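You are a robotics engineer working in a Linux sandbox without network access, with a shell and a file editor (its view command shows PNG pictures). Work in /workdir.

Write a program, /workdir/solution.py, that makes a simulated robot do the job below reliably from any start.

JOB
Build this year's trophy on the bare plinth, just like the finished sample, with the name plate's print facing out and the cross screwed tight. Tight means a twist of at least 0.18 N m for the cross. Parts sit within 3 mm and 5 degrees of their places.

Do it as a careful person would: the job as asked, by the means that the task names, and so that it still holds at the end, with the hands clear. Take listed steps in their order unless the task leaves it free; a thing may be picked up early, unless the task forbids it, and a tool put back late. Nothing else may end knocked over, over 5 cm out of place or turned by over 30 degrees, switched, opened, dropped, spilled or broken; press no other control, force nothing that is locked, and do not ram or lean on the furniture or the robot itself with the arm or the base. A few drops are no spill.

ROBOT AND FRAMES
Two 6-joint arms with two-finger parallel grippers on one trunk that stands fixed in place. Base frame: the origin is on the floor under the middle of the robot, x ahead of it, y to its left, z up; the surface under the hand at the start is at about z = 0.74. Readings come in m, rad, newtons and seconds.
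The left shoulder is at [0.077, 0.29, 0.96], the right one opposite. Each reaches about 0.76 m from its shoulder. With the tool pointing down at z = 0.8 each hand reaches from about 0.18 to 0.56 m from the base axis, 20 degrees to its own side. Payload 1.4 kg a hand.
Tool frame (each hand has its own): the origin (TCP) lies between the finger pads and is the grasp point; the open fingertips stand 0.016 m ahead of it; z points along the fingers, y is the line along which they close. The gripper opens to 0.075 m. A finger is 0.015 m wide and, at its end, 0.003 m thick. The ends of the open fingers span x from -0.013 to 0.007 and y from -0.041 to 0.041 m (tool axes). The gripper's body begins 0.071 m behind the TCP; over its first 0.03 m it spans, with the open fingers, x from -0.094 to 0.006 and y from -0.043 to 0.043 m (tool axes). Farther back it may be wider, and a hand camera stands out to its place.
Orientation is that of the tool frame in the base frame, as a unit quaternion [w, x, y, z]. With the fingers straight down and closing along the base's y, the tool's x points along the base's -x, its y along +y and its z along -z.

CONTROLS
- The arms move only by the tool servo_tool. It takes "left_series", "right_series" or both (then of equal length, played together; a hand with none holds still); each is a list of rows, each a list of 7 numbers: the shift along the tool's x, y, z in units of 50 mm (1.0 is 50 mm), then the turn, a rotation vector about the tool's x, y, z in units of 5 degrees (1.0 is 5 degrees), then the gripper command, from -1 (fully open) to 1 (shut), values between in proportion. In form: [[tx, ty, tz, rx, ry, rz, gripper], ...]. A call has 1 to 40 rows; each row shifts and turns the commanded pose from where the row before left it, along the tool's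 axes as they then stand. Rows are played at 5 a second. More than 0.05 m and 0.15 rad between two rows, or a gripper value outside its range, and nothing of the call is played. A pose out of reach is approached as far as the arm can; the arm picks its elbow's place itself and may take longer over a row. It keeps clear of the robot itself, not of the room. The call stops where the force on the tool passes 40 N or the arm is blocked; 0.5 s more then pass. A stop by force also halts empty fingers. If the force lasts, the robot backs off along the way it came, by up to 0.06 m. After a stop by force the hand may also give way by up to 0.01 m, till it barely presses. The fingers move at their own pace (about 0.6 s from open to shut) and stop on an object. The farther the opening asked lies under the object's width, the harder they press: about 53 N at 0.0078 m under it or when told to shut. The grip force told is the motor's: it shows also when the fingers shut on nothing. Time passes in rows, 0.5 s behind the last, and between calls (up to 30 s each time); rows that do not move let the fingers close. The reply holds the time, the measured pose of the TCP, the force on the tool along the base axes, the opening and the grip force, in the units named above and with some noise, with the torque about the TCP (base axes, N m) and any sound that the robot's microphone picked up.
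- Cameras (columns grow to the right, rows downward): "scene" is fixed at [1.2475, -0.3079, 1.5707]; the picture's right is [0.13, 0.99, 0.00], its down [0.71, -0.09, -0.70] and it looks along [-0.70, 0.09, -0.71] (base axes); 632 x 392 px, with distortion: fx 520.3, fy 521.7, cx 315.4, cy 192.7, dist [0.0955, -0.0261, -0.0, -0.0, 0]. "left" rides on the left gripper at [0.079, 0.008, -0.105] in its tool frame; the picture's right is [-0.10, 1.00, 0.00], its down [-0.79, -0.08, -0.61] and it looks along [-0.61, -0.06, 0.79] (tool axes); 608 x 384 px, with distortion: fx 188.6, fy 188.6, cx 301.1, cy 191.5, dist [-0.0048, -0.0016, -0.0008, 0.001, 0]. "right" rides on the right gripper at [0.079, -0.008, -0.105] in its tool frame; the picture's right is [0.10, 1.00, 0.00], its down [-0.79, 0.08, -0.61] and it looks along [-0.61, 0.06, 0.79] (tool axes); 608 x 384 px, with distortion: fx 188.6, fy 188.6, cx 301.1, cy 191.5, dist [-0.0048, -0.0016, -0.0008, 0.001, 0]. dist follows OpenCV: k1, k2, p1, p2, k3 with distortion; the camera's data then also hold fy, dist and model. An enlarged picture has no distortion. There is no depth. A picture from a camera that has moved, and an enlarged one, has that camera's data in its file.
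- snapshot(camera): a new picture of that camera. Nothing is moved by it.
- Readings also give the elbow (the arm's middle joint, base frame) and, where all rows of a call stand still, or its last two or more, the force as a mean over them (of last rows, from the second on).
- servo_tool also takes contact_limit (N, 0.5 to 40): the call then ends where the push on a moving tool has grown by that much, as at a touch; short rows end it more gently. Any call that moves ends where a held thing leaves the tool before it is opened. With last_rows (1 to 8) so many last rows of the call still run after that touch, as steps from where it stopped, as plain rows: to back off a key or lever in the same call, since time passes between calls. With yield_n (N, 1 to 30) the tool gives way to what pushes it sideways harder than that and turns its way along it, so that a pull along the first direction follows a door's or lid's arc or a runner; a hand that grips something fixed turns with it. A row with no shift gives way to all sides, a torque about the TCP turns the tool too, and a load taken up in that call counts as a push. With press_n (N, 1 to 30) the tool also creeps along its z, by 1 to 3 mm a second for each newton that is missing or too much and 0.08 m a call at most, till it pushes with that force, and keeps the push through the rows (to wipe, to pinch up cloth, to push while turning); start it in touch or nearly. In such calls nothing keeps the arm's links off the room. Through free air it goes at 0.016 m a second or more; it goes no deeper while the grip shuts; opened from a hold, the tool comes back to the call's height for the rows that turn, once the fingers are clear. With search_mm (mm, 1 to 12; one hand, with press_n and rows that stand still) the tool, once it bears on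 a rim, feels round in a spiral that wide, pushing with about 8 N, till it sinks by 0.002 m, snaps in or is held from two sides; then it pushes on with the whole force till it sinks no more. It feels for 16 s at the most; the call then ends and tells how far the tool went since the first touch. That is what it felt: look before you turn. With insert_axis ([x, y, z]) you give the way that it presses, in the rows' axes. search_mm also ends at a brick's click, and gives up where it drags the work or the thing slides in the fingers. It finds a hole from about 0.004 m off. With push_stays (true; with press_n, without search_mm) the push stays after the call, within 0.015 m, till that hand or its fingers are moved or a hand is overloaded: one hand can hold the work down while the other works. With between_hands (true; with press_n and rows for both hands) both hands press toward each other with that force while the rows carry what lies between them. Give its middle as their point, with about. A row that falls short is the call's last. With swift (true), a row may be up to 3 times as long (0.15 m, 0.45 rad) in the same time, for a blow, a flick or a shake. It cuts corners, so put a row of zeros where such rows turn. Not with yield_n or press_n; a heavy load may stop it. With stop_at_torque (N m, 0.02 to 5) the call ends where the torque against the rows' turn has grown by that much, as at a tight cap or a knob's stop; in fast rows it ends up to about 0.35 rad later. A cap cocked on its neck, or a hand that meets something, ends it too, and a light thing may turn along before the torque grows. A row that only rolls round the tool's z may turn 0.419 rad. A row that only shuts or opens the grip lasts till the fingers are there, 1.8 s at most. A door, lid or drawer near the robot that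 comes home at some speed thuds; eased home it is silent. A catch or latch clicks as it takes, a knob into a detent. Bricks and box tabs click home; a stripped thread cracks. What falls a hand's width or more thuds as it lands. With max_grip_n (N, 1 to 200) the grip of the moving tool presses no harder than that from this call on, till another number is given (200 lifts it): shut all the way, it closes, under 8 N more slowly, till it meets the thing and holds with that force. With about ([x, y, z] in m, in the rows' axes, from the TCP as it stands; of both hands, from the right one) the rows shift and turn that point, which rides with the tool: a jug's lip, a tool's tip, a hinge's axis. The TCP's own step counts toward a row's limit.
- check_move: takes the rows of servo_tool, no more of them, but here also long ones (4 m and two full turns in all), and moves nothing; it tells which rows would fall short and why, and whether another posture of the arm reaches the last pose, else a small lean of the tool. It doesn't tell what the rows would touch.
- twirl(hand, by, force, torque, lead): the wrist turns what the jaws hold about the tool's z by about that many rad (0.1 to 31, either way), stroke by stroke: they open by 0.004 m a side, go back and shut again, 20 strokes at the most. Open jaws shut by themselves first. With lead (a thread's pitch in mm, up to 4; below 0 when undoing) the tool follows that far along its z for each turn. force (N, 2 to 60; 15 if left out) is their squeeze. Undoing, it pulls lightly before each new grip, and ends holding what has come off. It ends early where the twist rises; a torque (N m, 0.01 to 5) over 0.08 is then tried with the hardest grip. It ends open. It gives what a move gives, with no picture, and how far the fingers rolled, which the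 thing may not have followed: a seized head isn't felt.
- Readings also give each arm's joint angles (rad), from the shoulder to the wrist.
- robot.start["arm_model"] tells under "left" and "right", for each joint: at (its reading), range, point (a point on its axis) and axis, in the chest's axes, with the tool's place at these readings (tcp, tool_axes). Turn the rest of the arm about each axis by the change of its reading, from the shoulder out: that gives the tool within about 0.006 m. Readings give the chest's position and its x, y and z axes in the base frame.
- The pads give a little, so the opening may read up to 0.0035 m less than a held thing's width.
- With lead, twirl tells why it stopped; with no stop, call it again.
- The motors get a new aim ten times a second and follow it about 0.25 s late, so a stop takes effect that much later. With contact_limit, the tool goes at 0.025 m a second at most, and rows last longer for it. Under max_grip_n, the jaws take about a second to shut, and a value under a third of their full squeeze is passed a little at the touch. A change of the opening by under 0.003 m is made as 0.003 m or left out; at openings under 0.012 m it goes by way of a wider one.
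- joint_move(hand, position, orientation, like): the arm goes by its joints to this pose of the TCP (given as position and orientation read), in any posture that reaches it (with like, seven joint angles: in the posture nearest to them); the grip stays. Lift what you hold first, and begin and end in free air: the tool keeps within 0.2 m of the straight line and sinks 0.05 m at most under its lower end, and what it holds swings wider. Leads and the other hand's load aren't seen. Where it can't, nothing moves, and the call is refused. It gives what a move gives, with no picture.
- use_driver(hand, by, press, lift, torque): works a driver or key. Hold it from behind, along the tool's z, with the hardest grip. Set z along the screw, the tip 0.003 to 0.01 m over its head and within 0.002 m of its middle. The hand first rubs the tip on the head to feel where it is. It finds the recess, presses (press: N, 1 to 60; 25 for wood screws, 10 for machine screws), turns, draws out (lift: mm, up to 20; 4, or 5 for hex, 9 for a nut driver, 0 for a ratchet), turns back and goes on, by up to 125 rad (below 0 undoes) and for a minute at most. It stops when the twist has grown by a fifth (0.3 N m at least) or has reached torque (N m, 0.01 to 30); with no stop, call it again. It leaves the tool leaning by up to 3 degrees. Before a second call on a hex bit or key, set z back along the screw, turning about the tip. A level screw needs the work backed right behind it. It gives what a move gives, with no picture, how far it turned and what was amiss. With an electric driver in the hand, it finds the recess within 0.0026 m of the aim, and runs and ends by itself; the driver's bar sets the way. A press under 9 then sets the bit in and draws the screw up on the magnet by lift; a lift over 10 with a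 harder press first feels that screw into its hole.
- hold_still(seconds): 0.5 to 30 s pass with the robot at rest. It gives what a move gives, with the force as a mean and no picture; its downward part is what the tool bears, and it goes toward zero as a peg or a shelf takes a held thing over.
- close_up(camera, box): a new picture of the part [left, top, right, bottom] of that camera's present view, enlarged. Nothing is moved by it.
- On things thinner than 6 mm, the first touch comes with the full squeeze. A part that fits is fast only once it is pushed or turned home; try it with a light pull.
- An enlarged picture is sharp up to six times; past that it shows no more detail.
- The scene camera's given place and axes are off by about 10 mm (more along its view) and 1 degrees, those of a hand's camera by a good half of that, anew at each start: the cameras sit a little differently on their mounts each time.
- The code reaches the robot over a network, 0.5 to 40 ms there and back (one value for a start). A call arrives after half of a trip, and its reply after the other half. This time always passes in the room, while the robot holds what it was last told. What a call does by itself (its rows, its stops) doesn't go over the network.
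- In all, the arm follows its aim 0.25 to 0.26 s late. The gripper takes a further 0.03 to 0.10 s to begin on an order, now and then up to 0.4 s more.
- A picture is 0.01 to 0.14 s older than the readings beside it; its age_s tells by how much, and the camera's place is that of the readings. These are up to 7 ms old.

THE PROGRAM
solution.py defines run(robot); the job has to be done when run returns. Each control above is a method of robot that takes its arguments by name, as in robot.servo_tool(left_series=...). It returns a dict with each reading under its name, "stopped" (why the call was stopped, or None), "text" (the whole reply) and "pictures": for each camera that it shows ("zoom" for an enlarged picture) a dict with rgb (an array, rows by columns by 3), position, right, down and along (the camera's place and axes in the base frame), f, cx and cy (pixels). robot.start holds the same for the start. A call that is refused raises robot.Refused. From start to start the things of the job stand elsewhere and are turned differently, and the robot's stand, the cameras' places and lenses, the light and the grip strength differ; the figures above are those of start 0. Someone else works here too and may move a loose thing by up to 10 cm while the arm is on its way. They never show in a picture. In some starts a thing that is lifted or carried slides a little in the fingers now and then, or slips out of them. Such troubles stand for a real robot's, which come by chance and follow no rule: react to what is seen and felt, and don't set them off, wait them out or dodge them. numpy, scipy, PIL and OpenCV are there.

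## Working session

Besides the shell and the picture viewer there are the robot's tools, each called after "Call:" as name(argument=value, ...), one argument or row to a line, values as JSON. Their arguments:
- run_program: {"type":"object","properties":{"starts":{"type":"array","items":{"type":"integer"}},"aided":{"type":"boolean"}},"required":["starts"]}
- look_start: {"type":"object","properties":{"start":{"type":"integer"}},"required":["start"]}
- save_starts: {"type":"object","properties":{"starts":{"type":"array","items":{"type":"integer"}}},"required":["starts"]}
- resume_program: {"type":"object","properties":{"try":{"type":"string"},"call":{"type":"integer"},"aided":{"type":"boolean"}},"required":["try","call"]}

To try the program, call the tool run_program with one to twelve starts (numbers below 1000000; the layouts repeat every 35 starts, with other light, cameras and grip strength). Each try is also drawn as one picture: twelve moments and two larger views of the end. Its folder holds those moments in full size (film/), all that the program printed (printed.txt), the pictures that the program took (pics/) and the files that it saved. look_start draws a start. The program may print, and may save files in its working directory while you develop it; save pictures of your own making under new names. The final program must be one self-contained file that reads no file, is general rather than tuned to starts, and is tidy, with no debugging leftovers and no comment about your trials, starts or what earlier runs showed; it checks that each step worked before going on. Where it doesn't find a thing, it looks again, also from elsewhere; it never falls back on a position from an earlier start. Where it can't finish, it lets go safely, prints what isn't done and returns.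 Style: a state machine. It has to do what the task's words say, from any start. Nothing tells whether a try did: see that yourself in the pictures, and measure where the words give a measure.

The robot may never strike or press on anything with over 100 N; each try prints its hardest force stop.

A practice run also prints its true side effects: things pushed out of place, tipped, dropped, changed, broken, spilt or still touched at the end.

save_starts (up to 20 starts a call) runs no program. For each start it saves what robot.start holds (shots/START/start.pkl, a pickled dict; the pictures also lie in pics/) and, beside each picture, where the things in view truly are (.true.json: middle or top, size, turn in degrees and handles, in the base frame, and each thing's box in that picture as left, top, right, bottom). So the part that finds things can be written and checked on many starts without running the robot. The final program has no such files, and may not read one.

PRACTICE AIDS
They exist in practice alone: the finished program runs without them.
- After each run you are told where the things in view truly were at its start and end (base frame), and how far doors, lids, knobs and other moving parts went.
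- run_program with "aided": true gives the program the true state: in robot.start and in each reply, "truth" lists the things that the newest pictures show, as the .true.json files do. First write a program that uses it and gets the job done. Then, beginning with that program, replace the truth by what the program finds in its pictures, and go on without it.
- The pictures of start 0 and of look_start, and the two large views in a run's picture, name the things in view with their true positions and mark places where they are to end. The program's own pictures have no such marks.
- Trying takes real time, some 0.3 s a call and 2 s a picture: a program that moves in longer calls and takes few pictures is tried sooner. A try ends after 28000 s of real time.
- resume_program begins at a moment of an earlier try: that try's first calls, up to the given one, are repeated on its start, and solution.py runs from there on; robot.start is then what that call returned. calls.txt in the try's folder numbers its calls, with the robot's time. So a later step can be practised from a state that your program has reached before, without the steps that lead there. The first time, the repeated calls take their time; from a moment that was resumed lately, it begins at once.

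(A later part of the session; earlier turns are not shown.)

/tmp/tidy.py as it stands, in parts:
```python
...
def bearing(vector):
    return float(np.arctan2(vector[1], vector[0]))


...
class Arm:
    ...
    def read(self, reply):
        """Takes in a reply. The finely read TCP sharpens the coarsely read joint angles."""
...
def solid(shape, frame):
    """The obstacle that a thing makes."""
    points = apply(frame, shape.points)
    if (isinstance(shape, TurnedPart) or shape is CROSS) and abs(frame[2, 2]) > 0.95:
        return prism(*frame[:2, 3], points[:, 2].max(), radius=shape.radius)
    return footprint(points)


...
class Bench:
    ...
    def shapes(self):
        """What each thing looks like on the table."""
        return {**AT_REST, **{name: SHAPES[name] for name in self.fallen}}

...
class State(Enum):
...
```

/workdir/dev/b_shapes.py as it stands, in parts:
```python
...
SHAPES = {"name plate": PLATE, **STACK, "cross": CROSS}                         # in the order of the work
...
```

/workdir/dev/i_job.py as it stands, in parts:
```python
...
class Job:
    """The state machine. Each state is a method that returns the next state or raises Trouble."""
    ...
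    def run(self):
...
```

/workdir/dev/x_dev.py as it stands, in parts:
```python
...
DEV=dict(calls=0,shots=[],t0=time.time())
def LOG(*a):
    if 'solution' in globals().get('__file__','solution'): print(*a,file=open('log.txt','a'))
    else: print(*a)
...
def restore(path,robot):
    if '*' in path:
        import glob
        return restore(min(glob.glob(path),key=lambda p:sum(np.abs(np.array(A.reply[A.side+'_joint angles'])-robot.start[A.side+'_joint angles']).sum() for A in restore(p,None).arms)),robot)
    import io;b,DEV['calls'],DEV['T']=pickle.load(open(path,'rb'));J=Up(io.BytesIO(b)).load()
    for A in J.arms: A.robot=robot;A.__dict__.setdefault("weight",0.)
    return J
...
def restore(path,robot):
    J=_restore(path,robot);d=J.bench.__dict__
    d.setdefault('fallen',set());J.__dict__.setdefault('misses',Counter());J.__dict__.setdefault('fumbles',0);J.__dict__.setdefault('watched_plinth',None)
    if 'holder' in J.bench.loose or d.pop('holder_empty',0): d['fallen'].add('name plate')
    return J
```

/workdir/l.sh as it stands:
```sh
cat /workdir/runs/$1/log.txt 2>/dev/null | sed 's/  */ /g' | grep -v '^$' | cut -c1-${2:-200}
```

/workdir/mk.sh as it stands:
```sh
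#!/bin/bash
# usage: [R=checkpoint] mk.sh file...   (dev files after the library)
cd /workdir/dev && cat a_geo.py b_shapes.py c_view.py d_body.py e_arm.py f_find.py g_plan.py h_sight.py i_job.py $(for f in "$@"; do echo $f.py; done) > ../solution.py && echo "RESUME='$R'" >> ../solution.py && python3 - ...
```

```bash
cd /workdir && sed -n 2331,2617p /tmp/tidy.py
```

```text
        return self.seen_plinth @ pose(None, (SLOT_X, 0, 0)), ends[:, 2].max()

    def insert_plate(self):
        """Stands the plate in its slot. Where it lands on the rim instead, it is lifted and aligned anew."""
        arm, bench = self.arm, self.bench
        arm.load, self.seen_plinth, self.watched_plinth = None, bench.plinth, None
        postures = arm.posture(np.array([bench.plinth @ pose(None, (SLOT_X, 0, lift)) @ inverse(self.hold) for lift in (0.04, -0.01)]))
        self.lookout.rest(arm.other, bench.obstacles())
        if self.by_faces:
            with suppress(Trouble):
                self.watched_plinth = self.lookout.watch(arm.other, bearing(bench.plinth[:3, 1]), [arm.joints, *postures])
        arm.go(postures[0], bench.obstacles())
        for _ in range(4):
            self.check_hold()
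            mouth, height = self.sight_slot(0.008)
            arm.glide([shifted(mouth @ inverse(self.hold), 0.012 * UP)], free=True)
            mouth, height = self.enter(self.sight_slot, (0.0005, 0.0006), 0.007, 0.003)
            for beyond in (0.003, 0.006, 0.009):
                arm.glide([shifted(mouth @ inverse(self.hold), -(SLOT_DEPTH + beyond) * UP)], 0.002)
                mouth, height = self.sight_slot()
                if not -SLOT_DEPTH / 2 <= height < -0.002:
                    break
            if height < -SLOT_DEPTH / 2:
                break
            self.misses[self.name] += 1
            arm.glide([shifted(arm.tool, 0.04 * UP)], free=True)
        else:
            raise Trouble("the name plate did not go into its slot")
        self.release()
        arm.glide([shifted(arm.tool, APPROACH * UP)])
        return State.VERIFY

    # -------- the rod

    def sight_rod(self, seen_plinth):
        """Where the rod's tip is, as the carrying arm reckons places, and how far the held part's foot is above it.

        Each camera tells how far the part is from the rod across its line of sight; the two look from different sides.
        """
        arm, watcher, shape, bench = self.arm, self.arm.other, SHAPES[self.name], self.bench
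        lowest = STACK_HEIGHTS.get(self.name, STACK_HEIGHTS["neck"])
        region = np.vstack([apply(self.held, shape.corners), apply(bench.plinth, max(lowest, 0.12) * UP)])
        planes = []
        for looker in (arm, watcher):
            view, into = looker.look(region, 1.3), inverse(looker.camera)
            hand, covers = into @ arm.tool, looker.finger_covers()
            if looker is watcher:
                hand = fit_hand(view, hand, arm.opening, shape, self.hold, covers).frame
                covers += [apply(hand, piece) for piece in fingers(arm.opening)]
            fit = max((fit_thing(view, shape, hand @ self.hold, shift, 0.03, covers) for shift in (0.002, 0.005)),
                      key=lambda fit: fit.support)
            covers += [apply(fit.frame, shape.points)]
            plinth, doubt = (seen_plinth, 0.003) if looker is watcher else (into @ bench.plinth, 0.008)
            rod = fit_rod(view, plinth, lowest, doubt, covers) if self.name in STACK else fit_tip(view, plinth, doubt, covers)
            normal = unit(np.cross(rod.frame[:3, 2], rod.frame[:3, 3]))
            if fit.support < 0.5 or rod.support < 0.35:
                raise Trouble("the %s or the rod was not found in the %s picture" % (self.name, looker.side))
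            planes.append(np.r_[looker.camera[:3, :3] @ normal, normal @ fit.frame[:3, 3], normal @ fit.frame[:3, 2]])
            if looker is arm:
                self.hold = arm.mount @ fit.frame
        planes = np.array(planes)
        offset, tilt = np.linalg.solve(planes[:, :2], planes[:, 3:]).T
        onto = inverse(seen_plinth if self.name in STACK else rod.frame)
        ray, eye = onto[:3, :3] @ fit.frame[:3, 3], onto[:3, 3]
        height = eye[2] + ray[2] * ((offset - eye[:2]) @ ray[:2]) / (ray[:2] @ ray[:2]) - ROD_LENGTH
        return pose(turn([tilt[1], -tilt[0], 0]) @ self.held[:3, :3], self.held[:3, 3] - np.r_[offset, height]), height

    def headings_at_tip(self, asides):
        """Those of the headings, counted from straight out, with which the arm can hold its part over the rod's tip."""
        tip = self.bench.plinth @ pose(None, ROD_LENGTH * UP)
        headings = outward_of(self.arm, tip) + np.asarray(asides)
        fine = workable(self.arm, [carrying(tip, self.hold, heading) for heading in headings], (0.04, 0, -0.01))
        return headings[fine] if fine.any() else np.array([outward_of(self.arm, tip)])

    def put_on_tip(self, headings, depth, least):
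        """Brings the held part over the rod and, watched by the other arm, down on it by at least so much."""
        arm, bench = self.arm, self.bench
        tip, heading = bench.plinth @ pose(None, ROD_LENGTH * UP), headings[self.troubles[self.name] % min(3, len(headings))]
        self.lookout.rest(arm.other, bench.obstacles())
        arm.go(arm.posture(shifted(carrying(tip, self.hold, heading), 0.04 * UP)), bench.obstacles())
        self.check_hold()
        tool = carrying(tip, self.hold, heading)
        postures = arm.posture(np.array([shifted(tool, lift * UP) for lift in (0.02, 0.06, -0.04, -0.1)]))
        seen_plinth = self.lookout.watch(arm.other, heading, postures[arm.linkage.slack(postures) > 0])
        arm.glide([shifted(tool, 0.016 * UP)], free=True)
        for _ in range(4):
            tip, height = self.enter(lambda: self.sight_rod(seen_plinth), (0.0005, 0.0005), 0.02, depth)
            if -least <= height < 0.0005 - least / 2:       # it rests on the tip's chamfer
                arm.sink(tip[:3, 3], depth)
                tip, height = self.sight_rod(seen_plinth)
            if height < -least:
                self.engaged = True
                return tip, height
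            self.misses[self.name] += 1
            arm.glide([shifted(tip @ inverse(self.hold), HOVER * UP)], 0.004)
        raise Trouble("the %s did not go on the rod" % self.name)

    def back_off(self):
        """Takes the open hand off the trophy: backwards, or upwards where the arm has no room for that."""
        tool = self.arm.tool
        ends = [shifted(tool, lift * UP - back * level(heading_of(tool))) for lift, back in ((0.015, 0.04), (0.03, 0.015))]
        self.arm.glide([ends[np.argmax(workable(self.arm, ends, (0,), 0.0))]])

    def thread(self):
        arm, bench, name = self.arm, self.bench, self.name
        tip, height = self.put_on_tip(self.headings_at_tip((0, 0.2, -0.2)), 0.008, 0.003)
        arm.load = None
        arm.lower(shifted(tip, height * UP) @ inverse(self.hold), ROD_LENGTH + height - STACK_HEIGHTS[name], bench.obstacles(STACK))
        self.release()
        self.back_off()
        return State.VERIFY

    def in_place(self, arm, plinth, name):
        """Does this arm see the thing in its place? The cross may stand high until it is tight.

        The plate counts only from the front. If it is seen leaning or askew, it is noted as loose.
        """
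        bench, is_plate = self.bench, name == "name plate"
        if is_plate and unit(inverse(plinth @ goal_on_plinth(name))[:3, 3])[0] > -0.2:
            return False
        yaw = bearing(bench.last_seen[name][:3, 0]) - bearing(bench.plinth[:3, 0]) if name == "cross" else 0.0
        goal = arm.camera @ plinth @ goal_on_plinth(name) @ pose(turn(yaw * UP))
        seen = self.lookout.measure(arm, name, goal, 0.005 if name == "cross" else 0.003, (0.02, 0.02, 0.1))
        if seen is None:
            return False
        miss, rise = twist(inverse(goal) @ seen), 0.009 if name == "cross" and not self.tight else 0.0025
        turned = np.linalg.norm(miss[3:] * (2 if is_plate else (1, 1, 0)))
        fine = np.linalg.norm(miss[:2]) < 0.005 and -0.003 < miss[2] < rise and turned < 0.12
        bench.loose.pop(name, None)
        if is_plate and not fine:
            bench.enter(name, seen)
        return fine

    def verify(self):
        """Looks whether the thing that has left the hand is in its place; if not, looks again from the front."""
        bench, name, lookout = self.bench, self.name, self.lookout
        arm = self.arm if name == "name plate" else self.arm.other
        bench.built = [other for other in bench.built if other != name] + [name]
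        fine = False
        if arm.sees(arm.joints, apply(bench.plinth, PLINTH_POINTS)).mean() > 0.6:
            with suppress(Trouble):
                fine = self.in_place(arm, lookout.measure_plinth(arm), name)
        if not (fine or any(self.in_place(each, lookout.face_trophy(each), name) for each in (arm, arm.other))):
            bench.built.remove(name)
            self.unsure = False
            raise Trouble("the %s is not in its place" % name)
        self.unsure = False
        return State.CHOOSE

    # -------- the cross

    def screwing(self, cross, hold, start, end):
        """The postures that turn the held cross between two headings and follow its thread."""
        return self.arm.posture(np.array([carrying(shifted(cross, THREAD_PITCH * (heading - start) / (2 * np.pi) * UP), hold, heading)
                                          for heading in np.linspace(start, end, 2 + int(abs(end - start) / (4 * DEG)))[1:]]))

    def start_cross(self):
        """Sets the cross on the rod's thread and gives it a first turn."""
        arm, bench = self.arm, self.bench
        headings = self.headings_at_tip(np.arange(30, -41, -10) * DEG)
        tip, height = self.put_on_tip(headings, 0.006, 0.0003)
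        self.lookout.rest(arm.other, bench.obstacles())
        arm.move(self.screwing(shifted(tip, (height - 0.0015) * UP), self.hold, heading_of(arm.tool), headings[-1]), 0.006)
        self.release()
        self.back_off()
        return State.VERIFY

    def hold_down(self, arm, sweep):
        bench = self.bench
        tool = plan_hold_down(arm, bench, sweep)
        arm.set_opening(0.0, max_grip_n=CARRYING_GRIP)
        arm.go(arm.posture(shifted(tool, APPROACH * UP)), bench.obstacles())
        tool = shifted(tool, (arm.camera @ self.lookout.measure_plinth(arm) - bench.plinth)[:3, 3])
        arm.glide([shifted(tool, 0.003 * UP)])
        arm.glide([shifted(tool, -0.002 * UP)], 0.004)
        arm.press(FINGER_CORNERS[0], -HOLDING_DOWN * UP)

    def find_cross(self, cross, shift):
        seen = self.lookout.measure(self.arm, "cross", cross, shift, (0.01, 0.01, 0.1))
        if seen is None:
            self.unsure = True
            raise Trouble("the cross is not seen on the rod")
        return followed(cross, seen, CROSS.middle)

    def stroke(self, cross, first, last, lean):
        """Grips the cross by its square top and turns it until the hand has the last heading or the cross is tight."""
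        arm = self.arm
        arm.settle(turning_grip(cross, first, lean), gauge_of((0.001, 0.001, 0.0009)), PAD_POINT)
        arm.set_opening(0, max_grip_n=HARDEST_GRIP)
        width, hold, first = arm.opening, inverse(arm.tool) @ cross, heading_of(arm.tool)
        if not 0.007 < width < 0.012:
            raise Trouble("the fingers did not close on the top of the cross")
        marks = np.linspace(first, last, 2 + int(abs(first - last) / (20 * DEG)))
        for start, end in zip(marks, marks[1:]):
            arm.follow(self.screwing(shifted(cross, THREAD_PITCH * (start - first) / (2 * np.pi) * UP), hold, start, end), 0.006)
            self.bench.last_seen["cross"] = followed(cross, arm.tool @ hold, CROSS.middle)
            self.tight = arm.twist > 1.5 * TIGHT or arm.twist > TIGHT and arm.opening > width + 0.0005
            if self.tight:
                break
        arm.play([arm.easy_aim])
        arm.set_opening(POST_OPENING)

    def tighten(self):
        """Turns the cross a quarter turn at a time, while the other hand holds the plinth down."""
        bench = self.bench
        cross = standing(*apply(bench.plinth, (ROD_LENGTH - 0.004) * UP), bearing(bench.last_seen["cross"][:3, 0]))
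        arm, lean, headings = plan_strokes(self.arms, bench, cross)
        self.arm = arm
        self.lookout.rest(arm.other, bench.obstacles())
        arm.set_opening(POST_OPENING)
        arm.go(arm.posture(turning_grip(cross, headings.mean(), lean, 0.03)), bench.obstacles())
        cross = self.find_cross(cross, 0.008)
        self.hold_down(arm.other, arm.posture(np.array([turning_grip(cross, heading, lean) for heading in headings[::5]])))
        arm.glide([turning_grip(cross, headings.mean(), lean, 0.004)])
        for _ in range(34):
            first = headings[-1] - (headings[-1] - bearing(cross[:3, 0])) % (90 * DEG)
            arm.move(arm.posture(np.array([turning_grip(cross, heading, lean, 0.004)
                                           for heading in np.linspace(heading_of(arm.tool), first, 20)])), 0.02, free=True)
            cross = self.find_cross(cross, 0.003)
            self.stroke(cross, first + wrap(4 * (bearing(cross[:3, 0]) - first)) / 4, headings[0], lean)
            cross = bench.last_seen["cross"]
            if self.tight:
                break
        else:
            raise Trouble("the cross turns without getting tight")
        for each in (arm, arm.other):
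            each.glide([shifted(each.tool, APPROACH * UP)])
        return State.INSPECT

    # -------- ending

    def inspect(self):
        """Looks at the plate, the top of the stack and the cross, and from a second side at whatever seems amiss."""
        self.faults = ["name plate", "crown", "cross"]
        for arm in self.arms:
            if self.faults:
                plinth = self.lookout.face_trophy(arm)
                self.faults = [name for name in self.faults if not self.in_place(arm, plinth, name)]
        if "name plate" in self.faults:
            self.name = "name plate"
            self.bench.built.remove(self.name)
            raise Trouble("the name plate is not in its slot")
        if "cross" in self.faults:
            self.tight = False
            raise Trouble("the cross is not down on the crown")
        return State.FINISH

    def recover(self):
        """Frees both hands and decides where to take the work up again."""
        arm, bench = self.arm, self.bench
        arm.play([arm.easy_aim] * 3)
        if self.hold is not None and (self.engaged or arm.opening < 0.5 * self.width):
            self.release()
        if self.hold is None:
            arm.set_opening(max(arm.opening + 0.01, 0.04))
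        for each in (arm, arm.other):
            if workable(each, [each.tool], (0.03,), 0.0)[0]:
                each.glide([shifted(each.tool, 0.03 * UP)], free=True)
        if bench.plinth is None:
            return State.CALIBRATE
        if bench.plinth_lost:
            self.lookout.find_plinth_again()
        if self.hold is None:
            if self.name in STACK or self.name == "cross":
                bench.fallen.add(self.name)
            return State.VERIFY if self.unsure and not self.hopeless else State.CHOOSE
        return State.SET_DOWN if self.hopeless or self.troubles[self.name] % 4 == 3 else State.ROUTE

    def finish(self):
        """Lets go of anything that is still held, as low as it can, takes the hands away and tells what is not done."""
        if self.hold is not None:
            with suppress(Trouble, self.robot.Refused):
                height = apply(self.held, SHAPES[self.name].points)[:, 2].min() - self.bench.table
                self.arm.lower(self.arm.tool, height, self.bench.things())
            with suppress(self.robot.Refused):
                self.release()
        for arm in self.arms:
            with suppress(Trouble, self.robot.Refused):
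                self.lookout.rest(arm, self.bench.obstacles())
        undone = ["the %s is not in its place" % name for name in SHAPES if name not in self.bench.built or name in self.faults]
        undone += [] if self.tight else ["the cross is not screwed tight"]
        print("Not done: " + "; ".join(undone) if undone else "The trophy is built and its cross is tight.")
        return State.DONE


def run(robot):
    Job(robot).run()
```

```bash
cd /workdir; cat start0/pics/000_scene.true.json 2>/dev/null | head -c 1500; ls start0/pics shots | head -30
```

```text
shots:
0
1
10
11
12
13
14
15
16
17
18
19
2
20
21
22
23
24
25
26
27
28
29
3
30
31
32
33
34
```

View /workdir/start0/pics/000_scene.png

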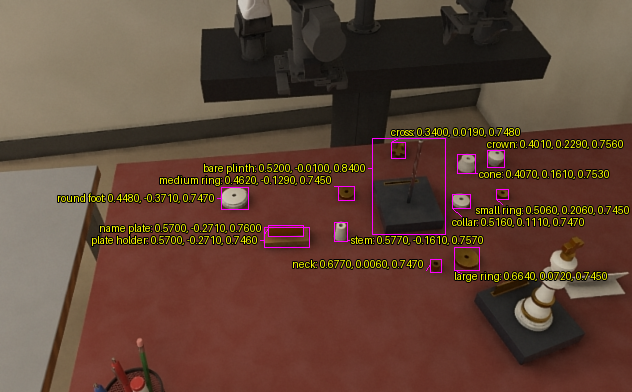

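```bash
cd /workdir && cat dev/ck.py | head -30; ls runs/064_start370 | tr '\n' ' '; sh l.sh 064_start370 150 | grep -n -A40 "== START_CROSS" | head -90
```

```text
import sys,glob,time
sys.path[:0]=['/workdir','/workdir/dev']
for f in 'a_geo b_shapes c_view d_body e_arm f_find g_plan h_sight i_job x_truth x_dev'.split(): exec(compile(open('/workdir/dev/%s.py'%f).read(),f,'exec'),globals())
def ck(run,call):
    return restore(sorted(glob.glob('/workdir/runs/%s/ck_%04d*'%(run,call)),key=os.path.getmtime)[-1],None)
def shots(run):
    S=pickle.load(open('/workdir/runs/%s/shots.pkl'%run,'rb'));return S
def view_of(s):
    return View(dict(s['pic'],rgb=cv2.imdecode(s['jpg'],1)),s['camera'],s['colour'])
calls.txt ck_0000_CALIBRATE_None.pkl ck_0055_SURVEY_None.pkl ck_0097_CHOOSE_None.pkl ck_0097_PICK_name_plate.pkl ck_0111_ROUTE_name_plate.pkl ck_0112_INSERT_PLATE_name_plate.pkl ck_0130_VERIFY_name_plate.pkl ck_0132_CHOOSE_name_plate.pkl ck_0132_PICK_round_foot.pkl ck_0145_ROUTE_round_foot.pkl ck_0146_THREAD_round_foot.pkl ck_0198_VERIFY_round_foot.pkl ck_0200_CHOOSE_round_foot.pkl ck_0200_PICK_large_ring.pkl ck_0214_ROUTE_large_ring.pkl ck_0215_THREAD_large_ring.pkl ck_0241_VERIFY_large_ring.pkl ck_0243_CHOOSE_large_ring.pkl ck_0243_PICK_cone.pkl ck_0259_ROUTE_cone.pkl ck_0260_THREAD_cone.pkl ck_0288_VERIFY_cone.pkl ck_0290_CHOOSE_cone.pkl ck_0290_PICK_medium_ring.pkl ck_0320_ROUTE_medium_ring.pkl ck_0321_THREAD_medium_ring.pkl ck_0343_VERIFY_medium_ring.pkl ck_0345_CHOOSE_medium_ring.pkl ck_0345_PICK_stem.pkl ck_0360_ROUTE_stem.pkl ck_0361_THREAD_stem.pkl ck_0391_VERIFY_stem.pkl ck_0393_CHOOSE_stem.pkl ck_0393_PICK_small_ring.pkl ck_0400_CHOOSE_small_ring.pkl ck_0400_PICK_small_ring.pkl ck_0414_ROUTE_small_ring.pkl ck_0415_THREAD_small_ring.pkl ck_0439_VERIFY_small_ring.pkl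 ck_0441_CHOOSE_small_ring.pkl ck_0441_PICK_collar.pkl ck_0479_ROUTE_collar.pkl ck_0480_THREAD_collar.pkl ck_0504_VERIFY_collar.pkl ck_0506_CHOOSE_collar.pkl ck_0506_PICK_neck.pkl ck_0522_ROUTE_neck.pkl ck_0523_THREAD_neck.pkl ck_0547_VERIFY_neck.pkl ck_0549_CHOOSE_neck.pkl ck_0549_PICK_crown.pkl ck_0564_ROUTE_crown.pkl ck_0565_THREAD_crown.pkl ck_0608_VERIFY_crown.pkl ck_0610_CHOOSE_crown.pkl ck_0610_PICK_cross.pkl ck_0626_ROUTE_cross.pkl ck_0627_START_CROSS_cross.pkl ck_0654_VERIFY_cross.pkl ck_0656_CHOOSE_cross.pkl ck_0656_TIGHTEN_cross.pkl ck_0941_INSPECT_cross.pkl ck_0949_FINISH_cross.pkl film film.png log.txt nudges.pkl pics printed.txt shots.pkl solution.py 303:627[198] == START_CROSS cross
304-630[199] measure cross 0.96 0.90 [ 0.1 0.7 -0.3 0.7 -1.8 9.2]
305-630[199] watch 248 True 2.33 [ 0.09 0.25 -0.09] -1.61
306-633[200] plinth 0.99 [-0.47 -1.82 -1.44 -4.49 3.05 -2.76]
307-637[202] sight [ 1.8 -2.1] 14.49 tilt [ 0.1 -0. ] 0.79 0.77 [-0. -1. 0. 6. -2. -6.] 1.00 1.00 [-0. -2. -4. -2. 14. -9.] 
308-640[202] settle [-0.1 0. -0.3 -0.2 -0.3 0. ]
309-642[204] sight [-0. -0.3] 6.51 tilt [-0. 0.5] 0.82 0.80 [-0. -0. 0. 5. 3. -7.] 0.98 1.00 [-1. -1. -4. -3. 16. -8.] 
310-646[206] sight [-0.4 0.2] -1.26 tilt [ 0. -0.] 0.91 0.84 [-0. 0. -0. -5. 3. -5.] 0.85 0.98 [ -2. -1. -4. -12. 15. -8.] 
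311-648[206] first yaw 87.71 0.01
312-654[206] == VERIFY cross
313-655[207] plinth 0.97 [-0.42 -0.34 0.81 -2.51 -2.61 -1.06]
314-656[208] measure cross 0.93 0.91 [ 0.8 0.7 5.7 0.2 -0. 20.1]
315-656[208] in place cross [ 0.8 0.7 5.7 0.2 -0. 20.1]
316-656[208] == CHOOSE cross
317-656[208] == TIGHTEN cross
318-660[209] measure cross 0.93 0.91 [-0.5 1.1 3.8 -0.9 -2.5 -0. ]
319-664[210] plinth 0.97 [-0.36 -2.47 -1.39 -1.49 0.88 -3.16]
320-669[210] pressed [-0.78 -1.21 -3.32] [-1.3 -0.3 18.4]
321-674[211] measure cross 0.92 0.91 [-1. 0.4 -0.3 0.5 1. 11.6]
322-678[211] settle [ 0.2 0.2 -0.2 0.6 -0.3 0.2]
323-684[211] stroke 17.85 -81.42 8.90 [0.08 0.08 0.08 0.12 0.08 0. 0. 0. 0. 0. ] 168.58
324-689[212] measure cross 0.83 0.92 [ 0.5 0.4 -0. 2. 0.2 -5.7]
325-691[212] settle [ 0.4 0.1 -0.9 -0.1 -0.4 0.1]
326-697[212] stroke 8.43 -81.54 8.90 [0.09 0.06 0.13 0.08 0.08 0. 0. 0. 0. 0. ] 167.77
327-702[213] measure cross 0.90 0.93 [-1.5 -0.1 0.1 1.4 -0.1 9.3]
328-705[213] settle [ 0.8 0.2 -0.6 0.3 0.2 0.6]
329-711[213] stroke 8.43 -81.87 8.90 [0.07 0.08 0.08 0.13 0.09 0. 0. 0. 0. 0. ] 167.04
330-716[214] measure cross 0.80 0.93 [ 1.4 -0.6 1.5 0.6 -3.8 -23. ]
331-723[214] settle [ 0.5 0.5 -0.5 -0.2 -0.8 -0.3]
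332-729[214] stroke 7.81 -81.35 8.90 [0.08 0.11 0.1 0.1 0.08 0. 0. 0. 0. 0. ] 167.29
333-734[215] measure cross 0.87 0.94 [ 0.8 1.6 0.2 -3. -0.7 15.5]
334-739[215] settle [ 0.4 0.4 -0.6 0.2 0.2 0.2]
335-745[215] stroke 9.00 -81.33 8.90 [0.08 0.07 0.08 0.07 0.03 0. 0. 0. 0. 0. ] 166.46
336-750[216] measure cross 0.83 0.94 [-0.9 0.8 0.7 -4. 4.5 -2.4]
337-754[216] settle [ 0.2 0.2 -0.3 -0.4 0.3 -0.1]
338-760[216] stroke 8.85 -81.19 8.90 [0.1 0.08 0.09 0.07 0.1 0. 0. 0. 0. 0. ] 166.60
339-765[217] measure cross 0.90 0.94 [-1.4 -1. 0.6 2. -0.1 12.2]
340-767[217] settle [ 0.7 0.7 -0.2 0.2 0. 0.5]
341-773[217] stroke 8.88 -81.32 8.90 [0.1 0.09 0.08 0.09 0.1 0. 0. 0. 0. 0. ] 166.28
342-778[218] measure cross 0.89 0.94 [ 0.9 -1.2 0.3 4. -4.2 -18.1]
343-780[218] settle [ 0.1 0.4 -0.4 -0.4 -0.6 0.1]
```

```bash
cd /workdir && cat > dev/t80.py <<'E'
from ck import *
import re
end={350:-93,351:1,353:-109,354:-90,357:-25,362:0,363:-35,364:-22,366:31,367:-2,368:-6,369:-109,370:-93,371:-21,372:-26,373:-87,374:-100,375:7,376:-108,377:0,378:-105,379:-3,380:-16,361:-11}
for s,y in end.items():
    r=glob.glob('/workdir/runs/06[34]_start%d'%s)[0]
    L=open(r+'/log.txt').read()
    f=re.findall(r'first yaw (\S+) (\S+)',L)
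    J=restore(sorted(glob.glob(r+'/ck_*VERIFY_cross*'))[-1],None)
    n=len(re.findall(' stroke ',L))
    fy=float(f[-1][0]);ls=np.degrees(bearing(J.bench.last_seen['cross'][:3,0]))
    print(s,J.arm.side,'first',f,'released %.0f'%ls,'end',y,'diff mod180 %.0f'%((y-fy)%180),'strokes',n)
E
OMP_NUM_THREADS=1 python3 dev/t80.py; grep -n "first yaw" dev/i_job.py
```

```text
350 left first [('85.25', '-1.76')] released 15 end -93 diff mod180 2 strokes 18
351 right first [('162.09', '-0.35')] released 91 end 1 diff mod180 19 strokes 17
353 left first [('72.39', '-0.34')] released 2 end -109 diff mod180 179 strokes 18
354 left first [('90.99', '-0.29')] released 20 end -90 diff mod180 179 strokes 18
357 right first [('152.11', '1.74')] released 83 end -25 diff mod180 3 strokes 18
362 right first [('162.58', '-2.46')] released 93 end 0 diff mod180 17 strokes 18
363 right first [('146.41', '0.70')] released 76 end -35 diff mod180 179 strokes 18
364 right first [('158.12', '0.29')] released 88 end -22 diff mod180 180 strokes 18
366 right first [('168.60', '0.50')] released 97 end 31 diff mod180 42 strokes 17
367 right first [('163.49', '0.43')] released 93 end -2 diff mod180 15 strokes 17
368 right first [('142.87', '-0.80')] released 70 end -6 diff mod180 31 strokes 17
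369 left first [('71.16', '-1.05')] released -1 end -109 diff mod180 180 strokes 18
370 left first [('87.71', '0.01')] released 17 end -93 diff mod180 179 strokes 18
371 right first [('147.65', '-0.54')] released 77 end -21 diff mod180 11 strokes 18
372 right first [('156.29', '0.29')] released 86 end -26 diff mod180 178 strokes 18
373 left first [('77.57', '-0.27')] released 7 end -87 diff mod180 15 strokes 17
374 left first [('80.49', '-0.25')] released 10 end -100 diff mod180 180 strokes 18
375 right first [('164.67', '2.11')] released 94 end 7 diff mod180 22 strokes 17
376 left first [('72.61', '0.52')] released 2 end -108 diff mod180 179 strokes 18
377 right first [('152.70', '0.08')] released 82 end 0 diff mod180 27 strokes 17
378 left first [('76.08', '0.37')] released 4 end -105 diff mod180 179 strokes 18
379 right first [('147.40', '1.10')] released 78 end -3 diff mod180 30 strokes 18
380 right first [('162.21', '-1.09')] released 92 end -16 diff mod180 2 strokes 18
361 right first [('157.42', '-0.54')] released 88 end -11 diff mod180 12 strokes 18
497:        note('first yaw',bearing(self.held[:3,0])/DEG,bearing(bench.plinth[:3,0])/DEG);peek(self,'cross')
```

```bash
cd /workdir && grep -n "note('stroke'" -B14 -A3 dev/i_job.py | cut -c1-260; grep -n "def twist" -A8 dev/e_arm.py; for s in 366 368 379 377 375 351 362 367 373 361 371 350 353 357 363 364 370 372; do echo "== $s"; grep -h " stroke " runs/06[34]_start$s/log.txt | tail -3 | sed 's/  */ /g' | cut -c1-140; done
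```

```text
525-        arm.settle(turning_grip(cross, first, lean), gauge_of((0.001, 0.001, 0.0009)), PAD_POINT)
526-        arm.set_opening(0, max_grip_n=HARDEST_GRIP)
527-        width, hold, first = arm.opening, inverse(arm.tool) @ cross, heading_of(arm.tool)
528-        if not 0.007 < width < 0.012:
529-            raise Trouble("the fingers did not close on the top of the cross")
530-        marks = np.linspace(first, last, 2 + int(abs(first - last) / (20 * DEG)))
531-        log=[]#dev
532-        for start, end in zip(marks, marks[1:]):
533-            arm.follow(self.screwing(shifted(cross, THREAD_PITCH * (start - first) / (2 * np.pi) * UP), hold, start, end), 0.006)
534-            self.bench.last_seen["cross"] = followed(cross, arm.tool @ hold, CROSS.middle)
535-            log.append((arm.twist, (arm.opening - width) / MM))#dev
536-            self.tight = arm.twist > 1.5 * TIGHT or arm.twist > TIGHT and arm.opening > width + 0.0005
537-            if self.tight:
538-                break
539:        note('stroke',first/DEG,heading_of(arm.tool)/DEG,width/MM,np.array(log).T.ravel(),(cross[2,3]-self.bench.plinth[2,3])/MM)
540-        arm.play([arm.easy_aim])
541-        arm.set_opening(POST_OPENING)
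542-
== 366
882[237] stroke 11.39 -79.83 8.80 [0.07 0.07 0.08 0.09 0.08 0. 0. 0. 0. 0. ] 162.97
903[238] stroke 10.51 -79.31 8.80 [0.1 0.11 0.15 0.15 0.2 0. 0. 0. 0. 0. ] 162.60
916[239] stroke 12.64 -59.92 8.80 [0.25 0.27 0.29 0.45 0. 0. 0.2 0.2 ] 162.34
== 368
1023[259] stroke 63.39 -27.54 9.00 [0.1 0.12 0.1 0.09 0.07 0. 0. 0. 0. 0. ] 163.32
1036[260] stroke 62.05 -26.97 9.00 [0.1 0.14 0.2 0.22 0.24 0. 0. 0. 0. 0. ] 163.62
1050[261] stroke 63.61 -8.34 9.00 [0.25 0.33 0.39 0.45 0. 0. 0. 0. ] 162.72
== 379
968[234] stroke 68.16 -22.69 8.80 [0.11 0.12 0.06 0.06 0.05 0. 0. 0. 0. 0. ] 164.04
983[235] stroke 67.72 -21.91 8.80 [0.11 0.16 0.14 0.18 0.22 0. 0. 0. 0. 0. ] 163.70
996[236] stroke 68.88 -3.29 8.80 [0.29 0.26 0.33 0.46 0. 0. 0. 0. ] 163.37
== 377
852[216] stroke -3.76 -93.34 8.70 [0.04 0.07 0.08 0.11 0.06 0. 0. 0. 0. 0. ] 162.92
866[217] stroke -3.88 -93.26 9.00 [ 0.1 0.13 0.14 0.17 0.14 -0.3 -0.3 -0.3 -0.3 -0.3 ] 162.95
881[218] stroke -3.41 -91.99 8.70 [0.23 0.29 0.34 0.41 0.49 0.3 0.3 0.3 0.3 0.3 ] 162.38
== 375
843[230] stroke 7.26 -83.20 9.00 [ 0.08 0.07 0.1 0.07 0.12 -0.2 0. 0. 0. 0. ] 163.14
861[231] stroke 7.08 -83.10 9.00 [0.07 0.16 0.15 0.2 0.13 0. 0. 0. 0. 0. ] 162.63
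876[232] stroke 7.86 -82.51 9.00 [0.15 0.3 0.37 0.34 0.45 0. 0. 0. 0. 0. ] 162.21
== 351
846[219] stroke -2.14 -93.93 9.00 [0.1 0.04 0.08 0.15 0.09 0. 0. 0. 0. 0. ] 164.10
859[220] stroke -3.13 -93.56 9.00 [0.11 0.1 0.14 0.17 0.18 0. 0. 0. 0. 0. ] 163.41
872[221] stroke -1.56 -92.86 9.00 [0.21 0.29 0.34 0.38 0.46 0. 0. 0. 0. 0. ] 163.40
== 362
1082[271] stroke 11.35 -77.94 8.90 [0.09 0.12 0.13 0.24 0.19 0. 0. 0. 0. 0. ] 162.72
1095[272] stroke 13.83 -77.47 9.00 [ 0.21 0.23 0.32 0.33 0.34 -0.1 -0.1 -0.1 -0.1 0. ] 162.19
1103[273] stroke 13.51 -3.51 8.90 [0.48 0.1 ] 162.13
== 367
983[252] stroke -4.31 -94.34 8.70 [0.08 0.1 0.09 0.09 0.13 0. 0. 0. 0. 0. ] 162.93
996[253] stroke -4.45 -94.32 9.00 [ 0.08 0.15 0.17 0.24 0.15 -0.3 -0.3 -0.3 -0.3 -0.3 ] 162.44
1010[254] stroke -3.77 -93.90 8.70 [0.27 0.28 0.36 0.29 0.45 0. 0.3 0.3 0.3 0.3 ] 162.28
== 373
889[232] stroke -1.13 -90.68 9.00 [0.06 0.09 0.09 0.11 0.09 0. 0. 0. 0. 0. ] 163.22
901[233] stroke -0.40 -90.86 9.00 [0.12 0.16 0.19 0.18 0.18 0. 0. 0. 0. 0. ] 162.84
920[234] stroke -0.18 -90.11 9.00 [0.29 0.26 0.37 0.39 0.47 0. 0. 0. 0. 0. ] 163.00
== 361
832[216] stroke 1.60 -87.94 8.80 [0.08 0.14 0.16 0.19 0.18 0. 0. 0. 0. 0. ] 163.83
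846[217] stroke 3.72 -88.11 8.80 [0.21 0.27 0.31 0.4 0.36 0. 0. 0.2 0.2 0.3 ] 163.23
854[218] stroke 3.78 -13.44 8.80 [0.51 0.2 ] 163.24
== 371
933[231] stroke -8.86 -98.54 8.80 [0.12 0.13 0.17 0.15 0.2 0. 0. 0. 0. 0. ] 163.18
947[232] stroke -7.73 -97.31 8.80 [0.24 0.28 0.34 0.3 0.36 0. 0. 0. 0.2 0.2 ] 163.08
958[233] stroke -5.68 -22.85 8.80 [0.52 0.2 ] 162.70
== 350
1049[247] stroke 6.11 -83.74 8.90 [0.12 0.18 0.14 0.2 0.2 0. 0. 0. 0. 0. ] 161.54
1064[248] stroke 7.20 -82.86 8.90 [0.31 0.31 0.36 0.4 0.43 0. 0. 0. 0. 0.2 ] 160.13
1078[249] stroke 9.70 -7.44 8.90 [0.56 0.2 ] 160.42
== 353
885[224] stroke -7.44 -97.19 8.90 [0.08 0.11 0.11 0.17 0.19 0. 0. 0. 0. 0. ] 162.83
898[225] stroke -6.67 -96.58 8.90 [0.28 0.26 0.38 0.38 0.32 0. 0. 0. 0. 0. ] 162.62
906[226] stroke -4.30 -21.56 8.90 [0.52 0. ] 162.41
== 357
921[219] stroke 8.11 -81.26 9.00 [ 0.07 0.12 0.13 0.22 0.21 -0.3 -0.3 -0.3 -0.3 -0.3 ] 163.71
942[220] stroke 9.46 -80.85 9.00 [ 0.23 0.31 0.29 0.31 0.36 -0.3 0. 0. 0. 0. ] 163.14
953[221] stroke 10.36 -25.38 9.00 [0.42 0.53 0. 0. ] 162.46
== 363
938[230] stroke -7.62 -98.28 8.70 [0.1 0.07 0.1 0.14 0.21 0. 0. 0. 0. 0. ] 162.64
951[231] stroke -7.75 -97.84 9.00 [ 0.24 0.28 0.28 0.37 0.33 -0.3 0. 0. 0. 0. ] 163.67
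960[232] stroke -5.96 -40.18 9.00 [0.44 0.81 0. 0.5 ] 162.86
== 364
913[232] stroke -8.61 -98.32 8.80 [0.1 0.14 0.16 0.18 0.22 0. 0. 0. 0. 0. ] 162.23
926[233] stroke -7.28 -98.12 8.80 [0.23 0.26 0.33 0.39 0.35 0. 0. 0. 0. 0. ] 161.83
938[234] stroke -6.66 -23.59 8.80 [0.56 0. ] 161.23
== 370
913[226] stroke 8.18 -81.09 8.90 [0.11 0.14 0.15 0.19 0.18 0. 0. 0. 0. 0. ] 163.48
926[227] stroke 9.61 -80.51 8.90 [0.25 0.35 0.36 0.36 0.38 0. 0. 0. 0.2 0.2 ] 162.75
935[228] stroke 13.22 -4.52 9.10 [0.47 0. ] 162.58
== 372
965[237] stroke 4.52 -86.05 8.80 [0.08 0.07 0.13 0.17 0.16 0. 0. 0. 0. 0. ] 162.03
980[238] stroke 3.82 -85.20 8.80 [0.25 0.25 0.32 0.33 0.32 0. 0. 0.2 0.2 0.2 ] 162.23
990[239] stroke 6.21 -29.06 8.80 [0.38 0.55 0.2 0.3 ] 162.55
```

```bash
cd /workdir && cat dev/e29.py dev/x_truth.py | head -60; grep -n "twist" dev/e_arm.py; sed -n '/^class Bench/,/^def /p' dev/g_plan.py | head -90; sed -n '/    def follow/,/    def move/p' dev/e_arm.py
```

```text
STOP_AFTER=6
def peek(J,n): pass
_choose=Job.choose
Job.choose=lambda J: State.DONE if 'name plate' in J.bench.built else _choose(J)
def main(robot):
    J=Job(robot);J.run();print('picks',J.picks['name plate'],'misses',J.misses['name plate'],'calls',DEV['calls'],J.bench.built,'width %.4f'%J.width)

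def true_frame(n,t,table=.74):
    x,y,z=t['centre'];yaw=t['yaw']*DEG
    if n=='cross': return standing(x,y,z+table-.74,yaw)@pose(turn([t['tilt']*DEG,0,0]))@pose(None,(0,0,-.02))
    if n in('name plate','holder'): return standing(x,y,table+.003,yaw+np.pi/2)
    if n in('bare plinth','finished trophy'): return standing(x,y,table+.03,yaw+np.pi/2)@pose(None,(.008,0,0))
    return standing(x,y,table)
def fill(B,T,plinth=False):
    P=true_frame('bare plinth',T['bare plinth'])
    if plinth: B.plinth=P
    d=B.plinth[:3,3]-P[:3,3]
    for n,t in T.items():
        if n in SHAPES and n not in B.built: B.loose[n]=shifted(true_frame(n,t),d)
    B.sample=true_frame('finished trophy',T['finished trophy']) if 'finished trophy' in T else shifted(P,(.4,.08,0))
    B.bare=(GRID[:,1]>P[1,3]-.6)&(GRID[:,1]<P[1,3]+.6)&(GRID[:,0]>P[0,3]-.22)
    B.clutter=[prism(P[0,3]+.225,P[1,3]+.29,.785,.04,.08),prism(P[0,3]+.37,P[1,3]-.49,.93,radius=.06)]
def compare(B,T):
    for n in ['bare plinth','finished trophy',*SHAPES]:
        f={'bare plinth':B.plinth,'finished trophy':B.sample}.get(n,B.loose.get(n))
        if n not in T or f is None: print('   cmp',n,'found' if f is not None else 'MISSING','' if n in T else 'no truth');continue
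        t=true_frame(n,T[n]);print('   cmp',n,((f-t)[:3,3]/MM).round(0),'%.0f'%(turn_vector(f[:3,:3]@t[:3,:3].T)[2]/DEG),end=';')
    print('\n   clutter',np.array(B.clutter))
82:        self.twist = reply[self.side + "_ft_torque"][2]
class Bench:
    """What is known of the table and the things on it."""

    def __init__(self):
        self.table = TABLE
        self.bare = np.zeros(len(GRID), bool)       # where the table's top has been seen
        self.plinth = self.sample = None
        self.plinth_lost = False
        self.loose = {}                             # poses of the things that lie on the table
        self.last_seen = {}                         # their last known poses, which outlast a loss
        self.built = []                             # names of the things that are in place on the plinth
        self.fallen = set()                         # names of the things that may lie anyhow; the plate once it is out
        self.clutter = []                           # obstacles for whatever else was seen

    def enter(self, name, frame):
        """Notes where a thing lies. Clutter at the same place was a partial view of it."""
        self.loose[name] = self.last_seen[name] = frame
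        place, own = np.r_[apply(frame, self.shapes[name].middle)[:2], self.table], solid(self.shapes[name], frame)
        self.clutter = [thing for thing in self.clutter
                        if distances([thing], place) > 0.005 and distances([own], np.r_[thing[:2], self.table]) > 0.01]

    def add_clutter(self, obstacle):
        """Of two estimates of one thing, the lower one is kept."""
        same = [thing for thing in self.clutter if np.linalg.norm(thing[:2] - obstacle[:2]) < 0.025]
        self.clutter = [thing for thing in self.clutter if np.linalg.norm(thing[:2] - obstacle[:2]) >= 0.025]
        self.clutter.append(min(same + [obstacle], key=lambda thing: thing[2]))

    @property
    def shapes(self):
        """What each thing looks like on the table."""
        return {**AT_REST, **{name: SHAPES[name] for name in self.fallen}}

    @property
    def grid(self):
        return np.c_[GRID, np.full(len(GRID), self.table)]

    def room(self):
        """The table, and walls to either side beyond which there may be anything."""
        sides = np.r_[GRID[self.bare, 1], -0.62, 0.5]
        return [prism(0.5, 0, self.table, 1.4, 3.0), prism(0.5, sides.min() - 0.5, 2.0, 2.0, 1.0),
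                prism(0.5, sides.max() + 0.5, 2.0, 2.0, 1.0)]

    def unknown(self):
        """The obstacles while it is not known what stands where."""
        return self.obstacles() + [prism(0.8, 0, self.table + TALLEST, 0.9, 3.0), prism(0.5, 0, self.table + 0.06, 1.0, 3.0)]

    def covers(self, camera, name, points):
        """The other things that may hide some points from a camera, in the camera's frame."""
        solids = [(frame, piece) for other, frame in self.loose.items() if other != name
                  for piece in (self.shapes[other].pieces if other == "holder" else [self.shapes[other].points])]
        solids += [(self.plinth, np.vstack(placed(other))) for other in self.built
                   if other != name and (name not in self.built or other == "name plate")]
        if name not in self.built:
            solids += [(self.plinth, piece) for piece in PLINTH_BLOCK + ROD]
        solids = [apply(inverse(camera) @ frame, piece) for frame, piece in solids
                  if in_front(piece, apply(inverse(frame), points), apply(inverse(frame), camera[:3, 3]))]
        return [piece for piece in solids if piece[:, 2].min() > 0.005]

    def floors(self, place):
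        """The obstacles on which a thing near a place may lie, by name."""
        found = {"table": self.room()[0], "plinth": footprint(apply(self.plinth, PLINTH_POINTS))}
        if "holder" in self.loose:
            found["holder"] = footprint(apply(self.loose["holder"], HOLDER))
        return {name: floor for name, floor in found.items() if distances([floor], np.r_[place[:2], self.table]) < 0.04}

    def trophies(self, without=()):
        """The obstacles that the plinth, what is built on it and the sample make."""
        found = []
        for plinth, names in ((self.plinth, set(self.built) - set(without)), (self.sample, SHAPES)):
            if plinth is not None:
                found += [footprint(apply(plinth, PLINTH_POINTS))] * (plinth is self.sample or "plinth" not in without)
                found += [solid(SHAPES[name], plinth @ goal_on_plinth(name)) for name in names]
        if self.plinth is not None and "rod" not in without:
            found.append(prism(*apply(self.plinth, ROD_LENGTH * UP), radius=ROD_RADIUS))
        return found

    def things(self, without=()):
        return (self.clutter + self.trophies(without)
                + [solid(self.shapes[name], frame) for name, frame in self.loose.items() if name not in without])

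    def obstacles(self, without=()):
        return self.room() + self.things(without)

    def beside(self, name, frame):
        """The obstacles around a thing, and apart from them those beneath it."""
        lowest = apply(frame, SHAPES[name].points)[:, 2].min()
        under, floor = min(self.floors(frame[:3, 3]).items(), key=lambda item: abs(item[1][2] - lowest))
        floors = [np.r_[each[:2], min(each[2], lowest), each[3:]] for each in (floor, self.room()[0])]
        return self.things([name, under]) + self.room()[1:], floors

    def follow(self, postures, stride):
        """Goes through the postures, each motor's aim leading by its friction."""
        if np.any(self.linkage.slack(np.array(postures)) < -0.02):
            raise Trouble("the %s arm cannot reach that far" % self.side)
        start = self.joints
        path = self.paced(np.vstack([start, postures]), stride)
        bending = self.flex * (self.linkage.weight_torques(path) - self.linkage.weight_torques(start))
        reached, ways, aims = self.links, np.zeros(6), []
        for links, band, sag in zip(self.links + path - start - bending, self.band(path), self.sag(path)):
            moves = np.abs(links - reached) > 0.001
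            ways = np.where(moves, np.sign(links - reached), ways)
            reached = np.where(moves, links, reached)
            aims.append(reached + ways * band + sag)
        self.links = np.where(ways, reached - ways, self.links)
        stopped = self.play(aims)
        if stopped:
            raise Trouble("the %s arm was stopped (%s)" % (self.side, stopped))

    def move(self, postures, stride=0.028, free=False):
```

```bash
cd /workdir && cat > dev/e33.py <<'E'
STOP_AFTER=9
def peek(J,n): pass
_survey=Job.survey
def survey(J):
    s=_survey(J);B=J.bench
    for n in SHAPES:
        if n!='cross':
            if n in B.loose: B.clutter.append(solid(B.shapes[n],B.loose.pop(n)))
            B.built.append(n)
    return s
Job.survey=survey
Job.inspect=lambda J: State.DONE
_find=Job.find_cross
def find_cross(J,c,s):
    r=_find(J,c,s);t=DEV['T'].get('cross')
    if t: LOG('   truth',t['centre'],t['yaw'],t.get('tilt'))
    return r
Job.find_cross=find_cross
def main(robot):
    J=Job(robot);J.run()
E
./mk.sh x_truth x_dev e33
```

```text
(no output)
```

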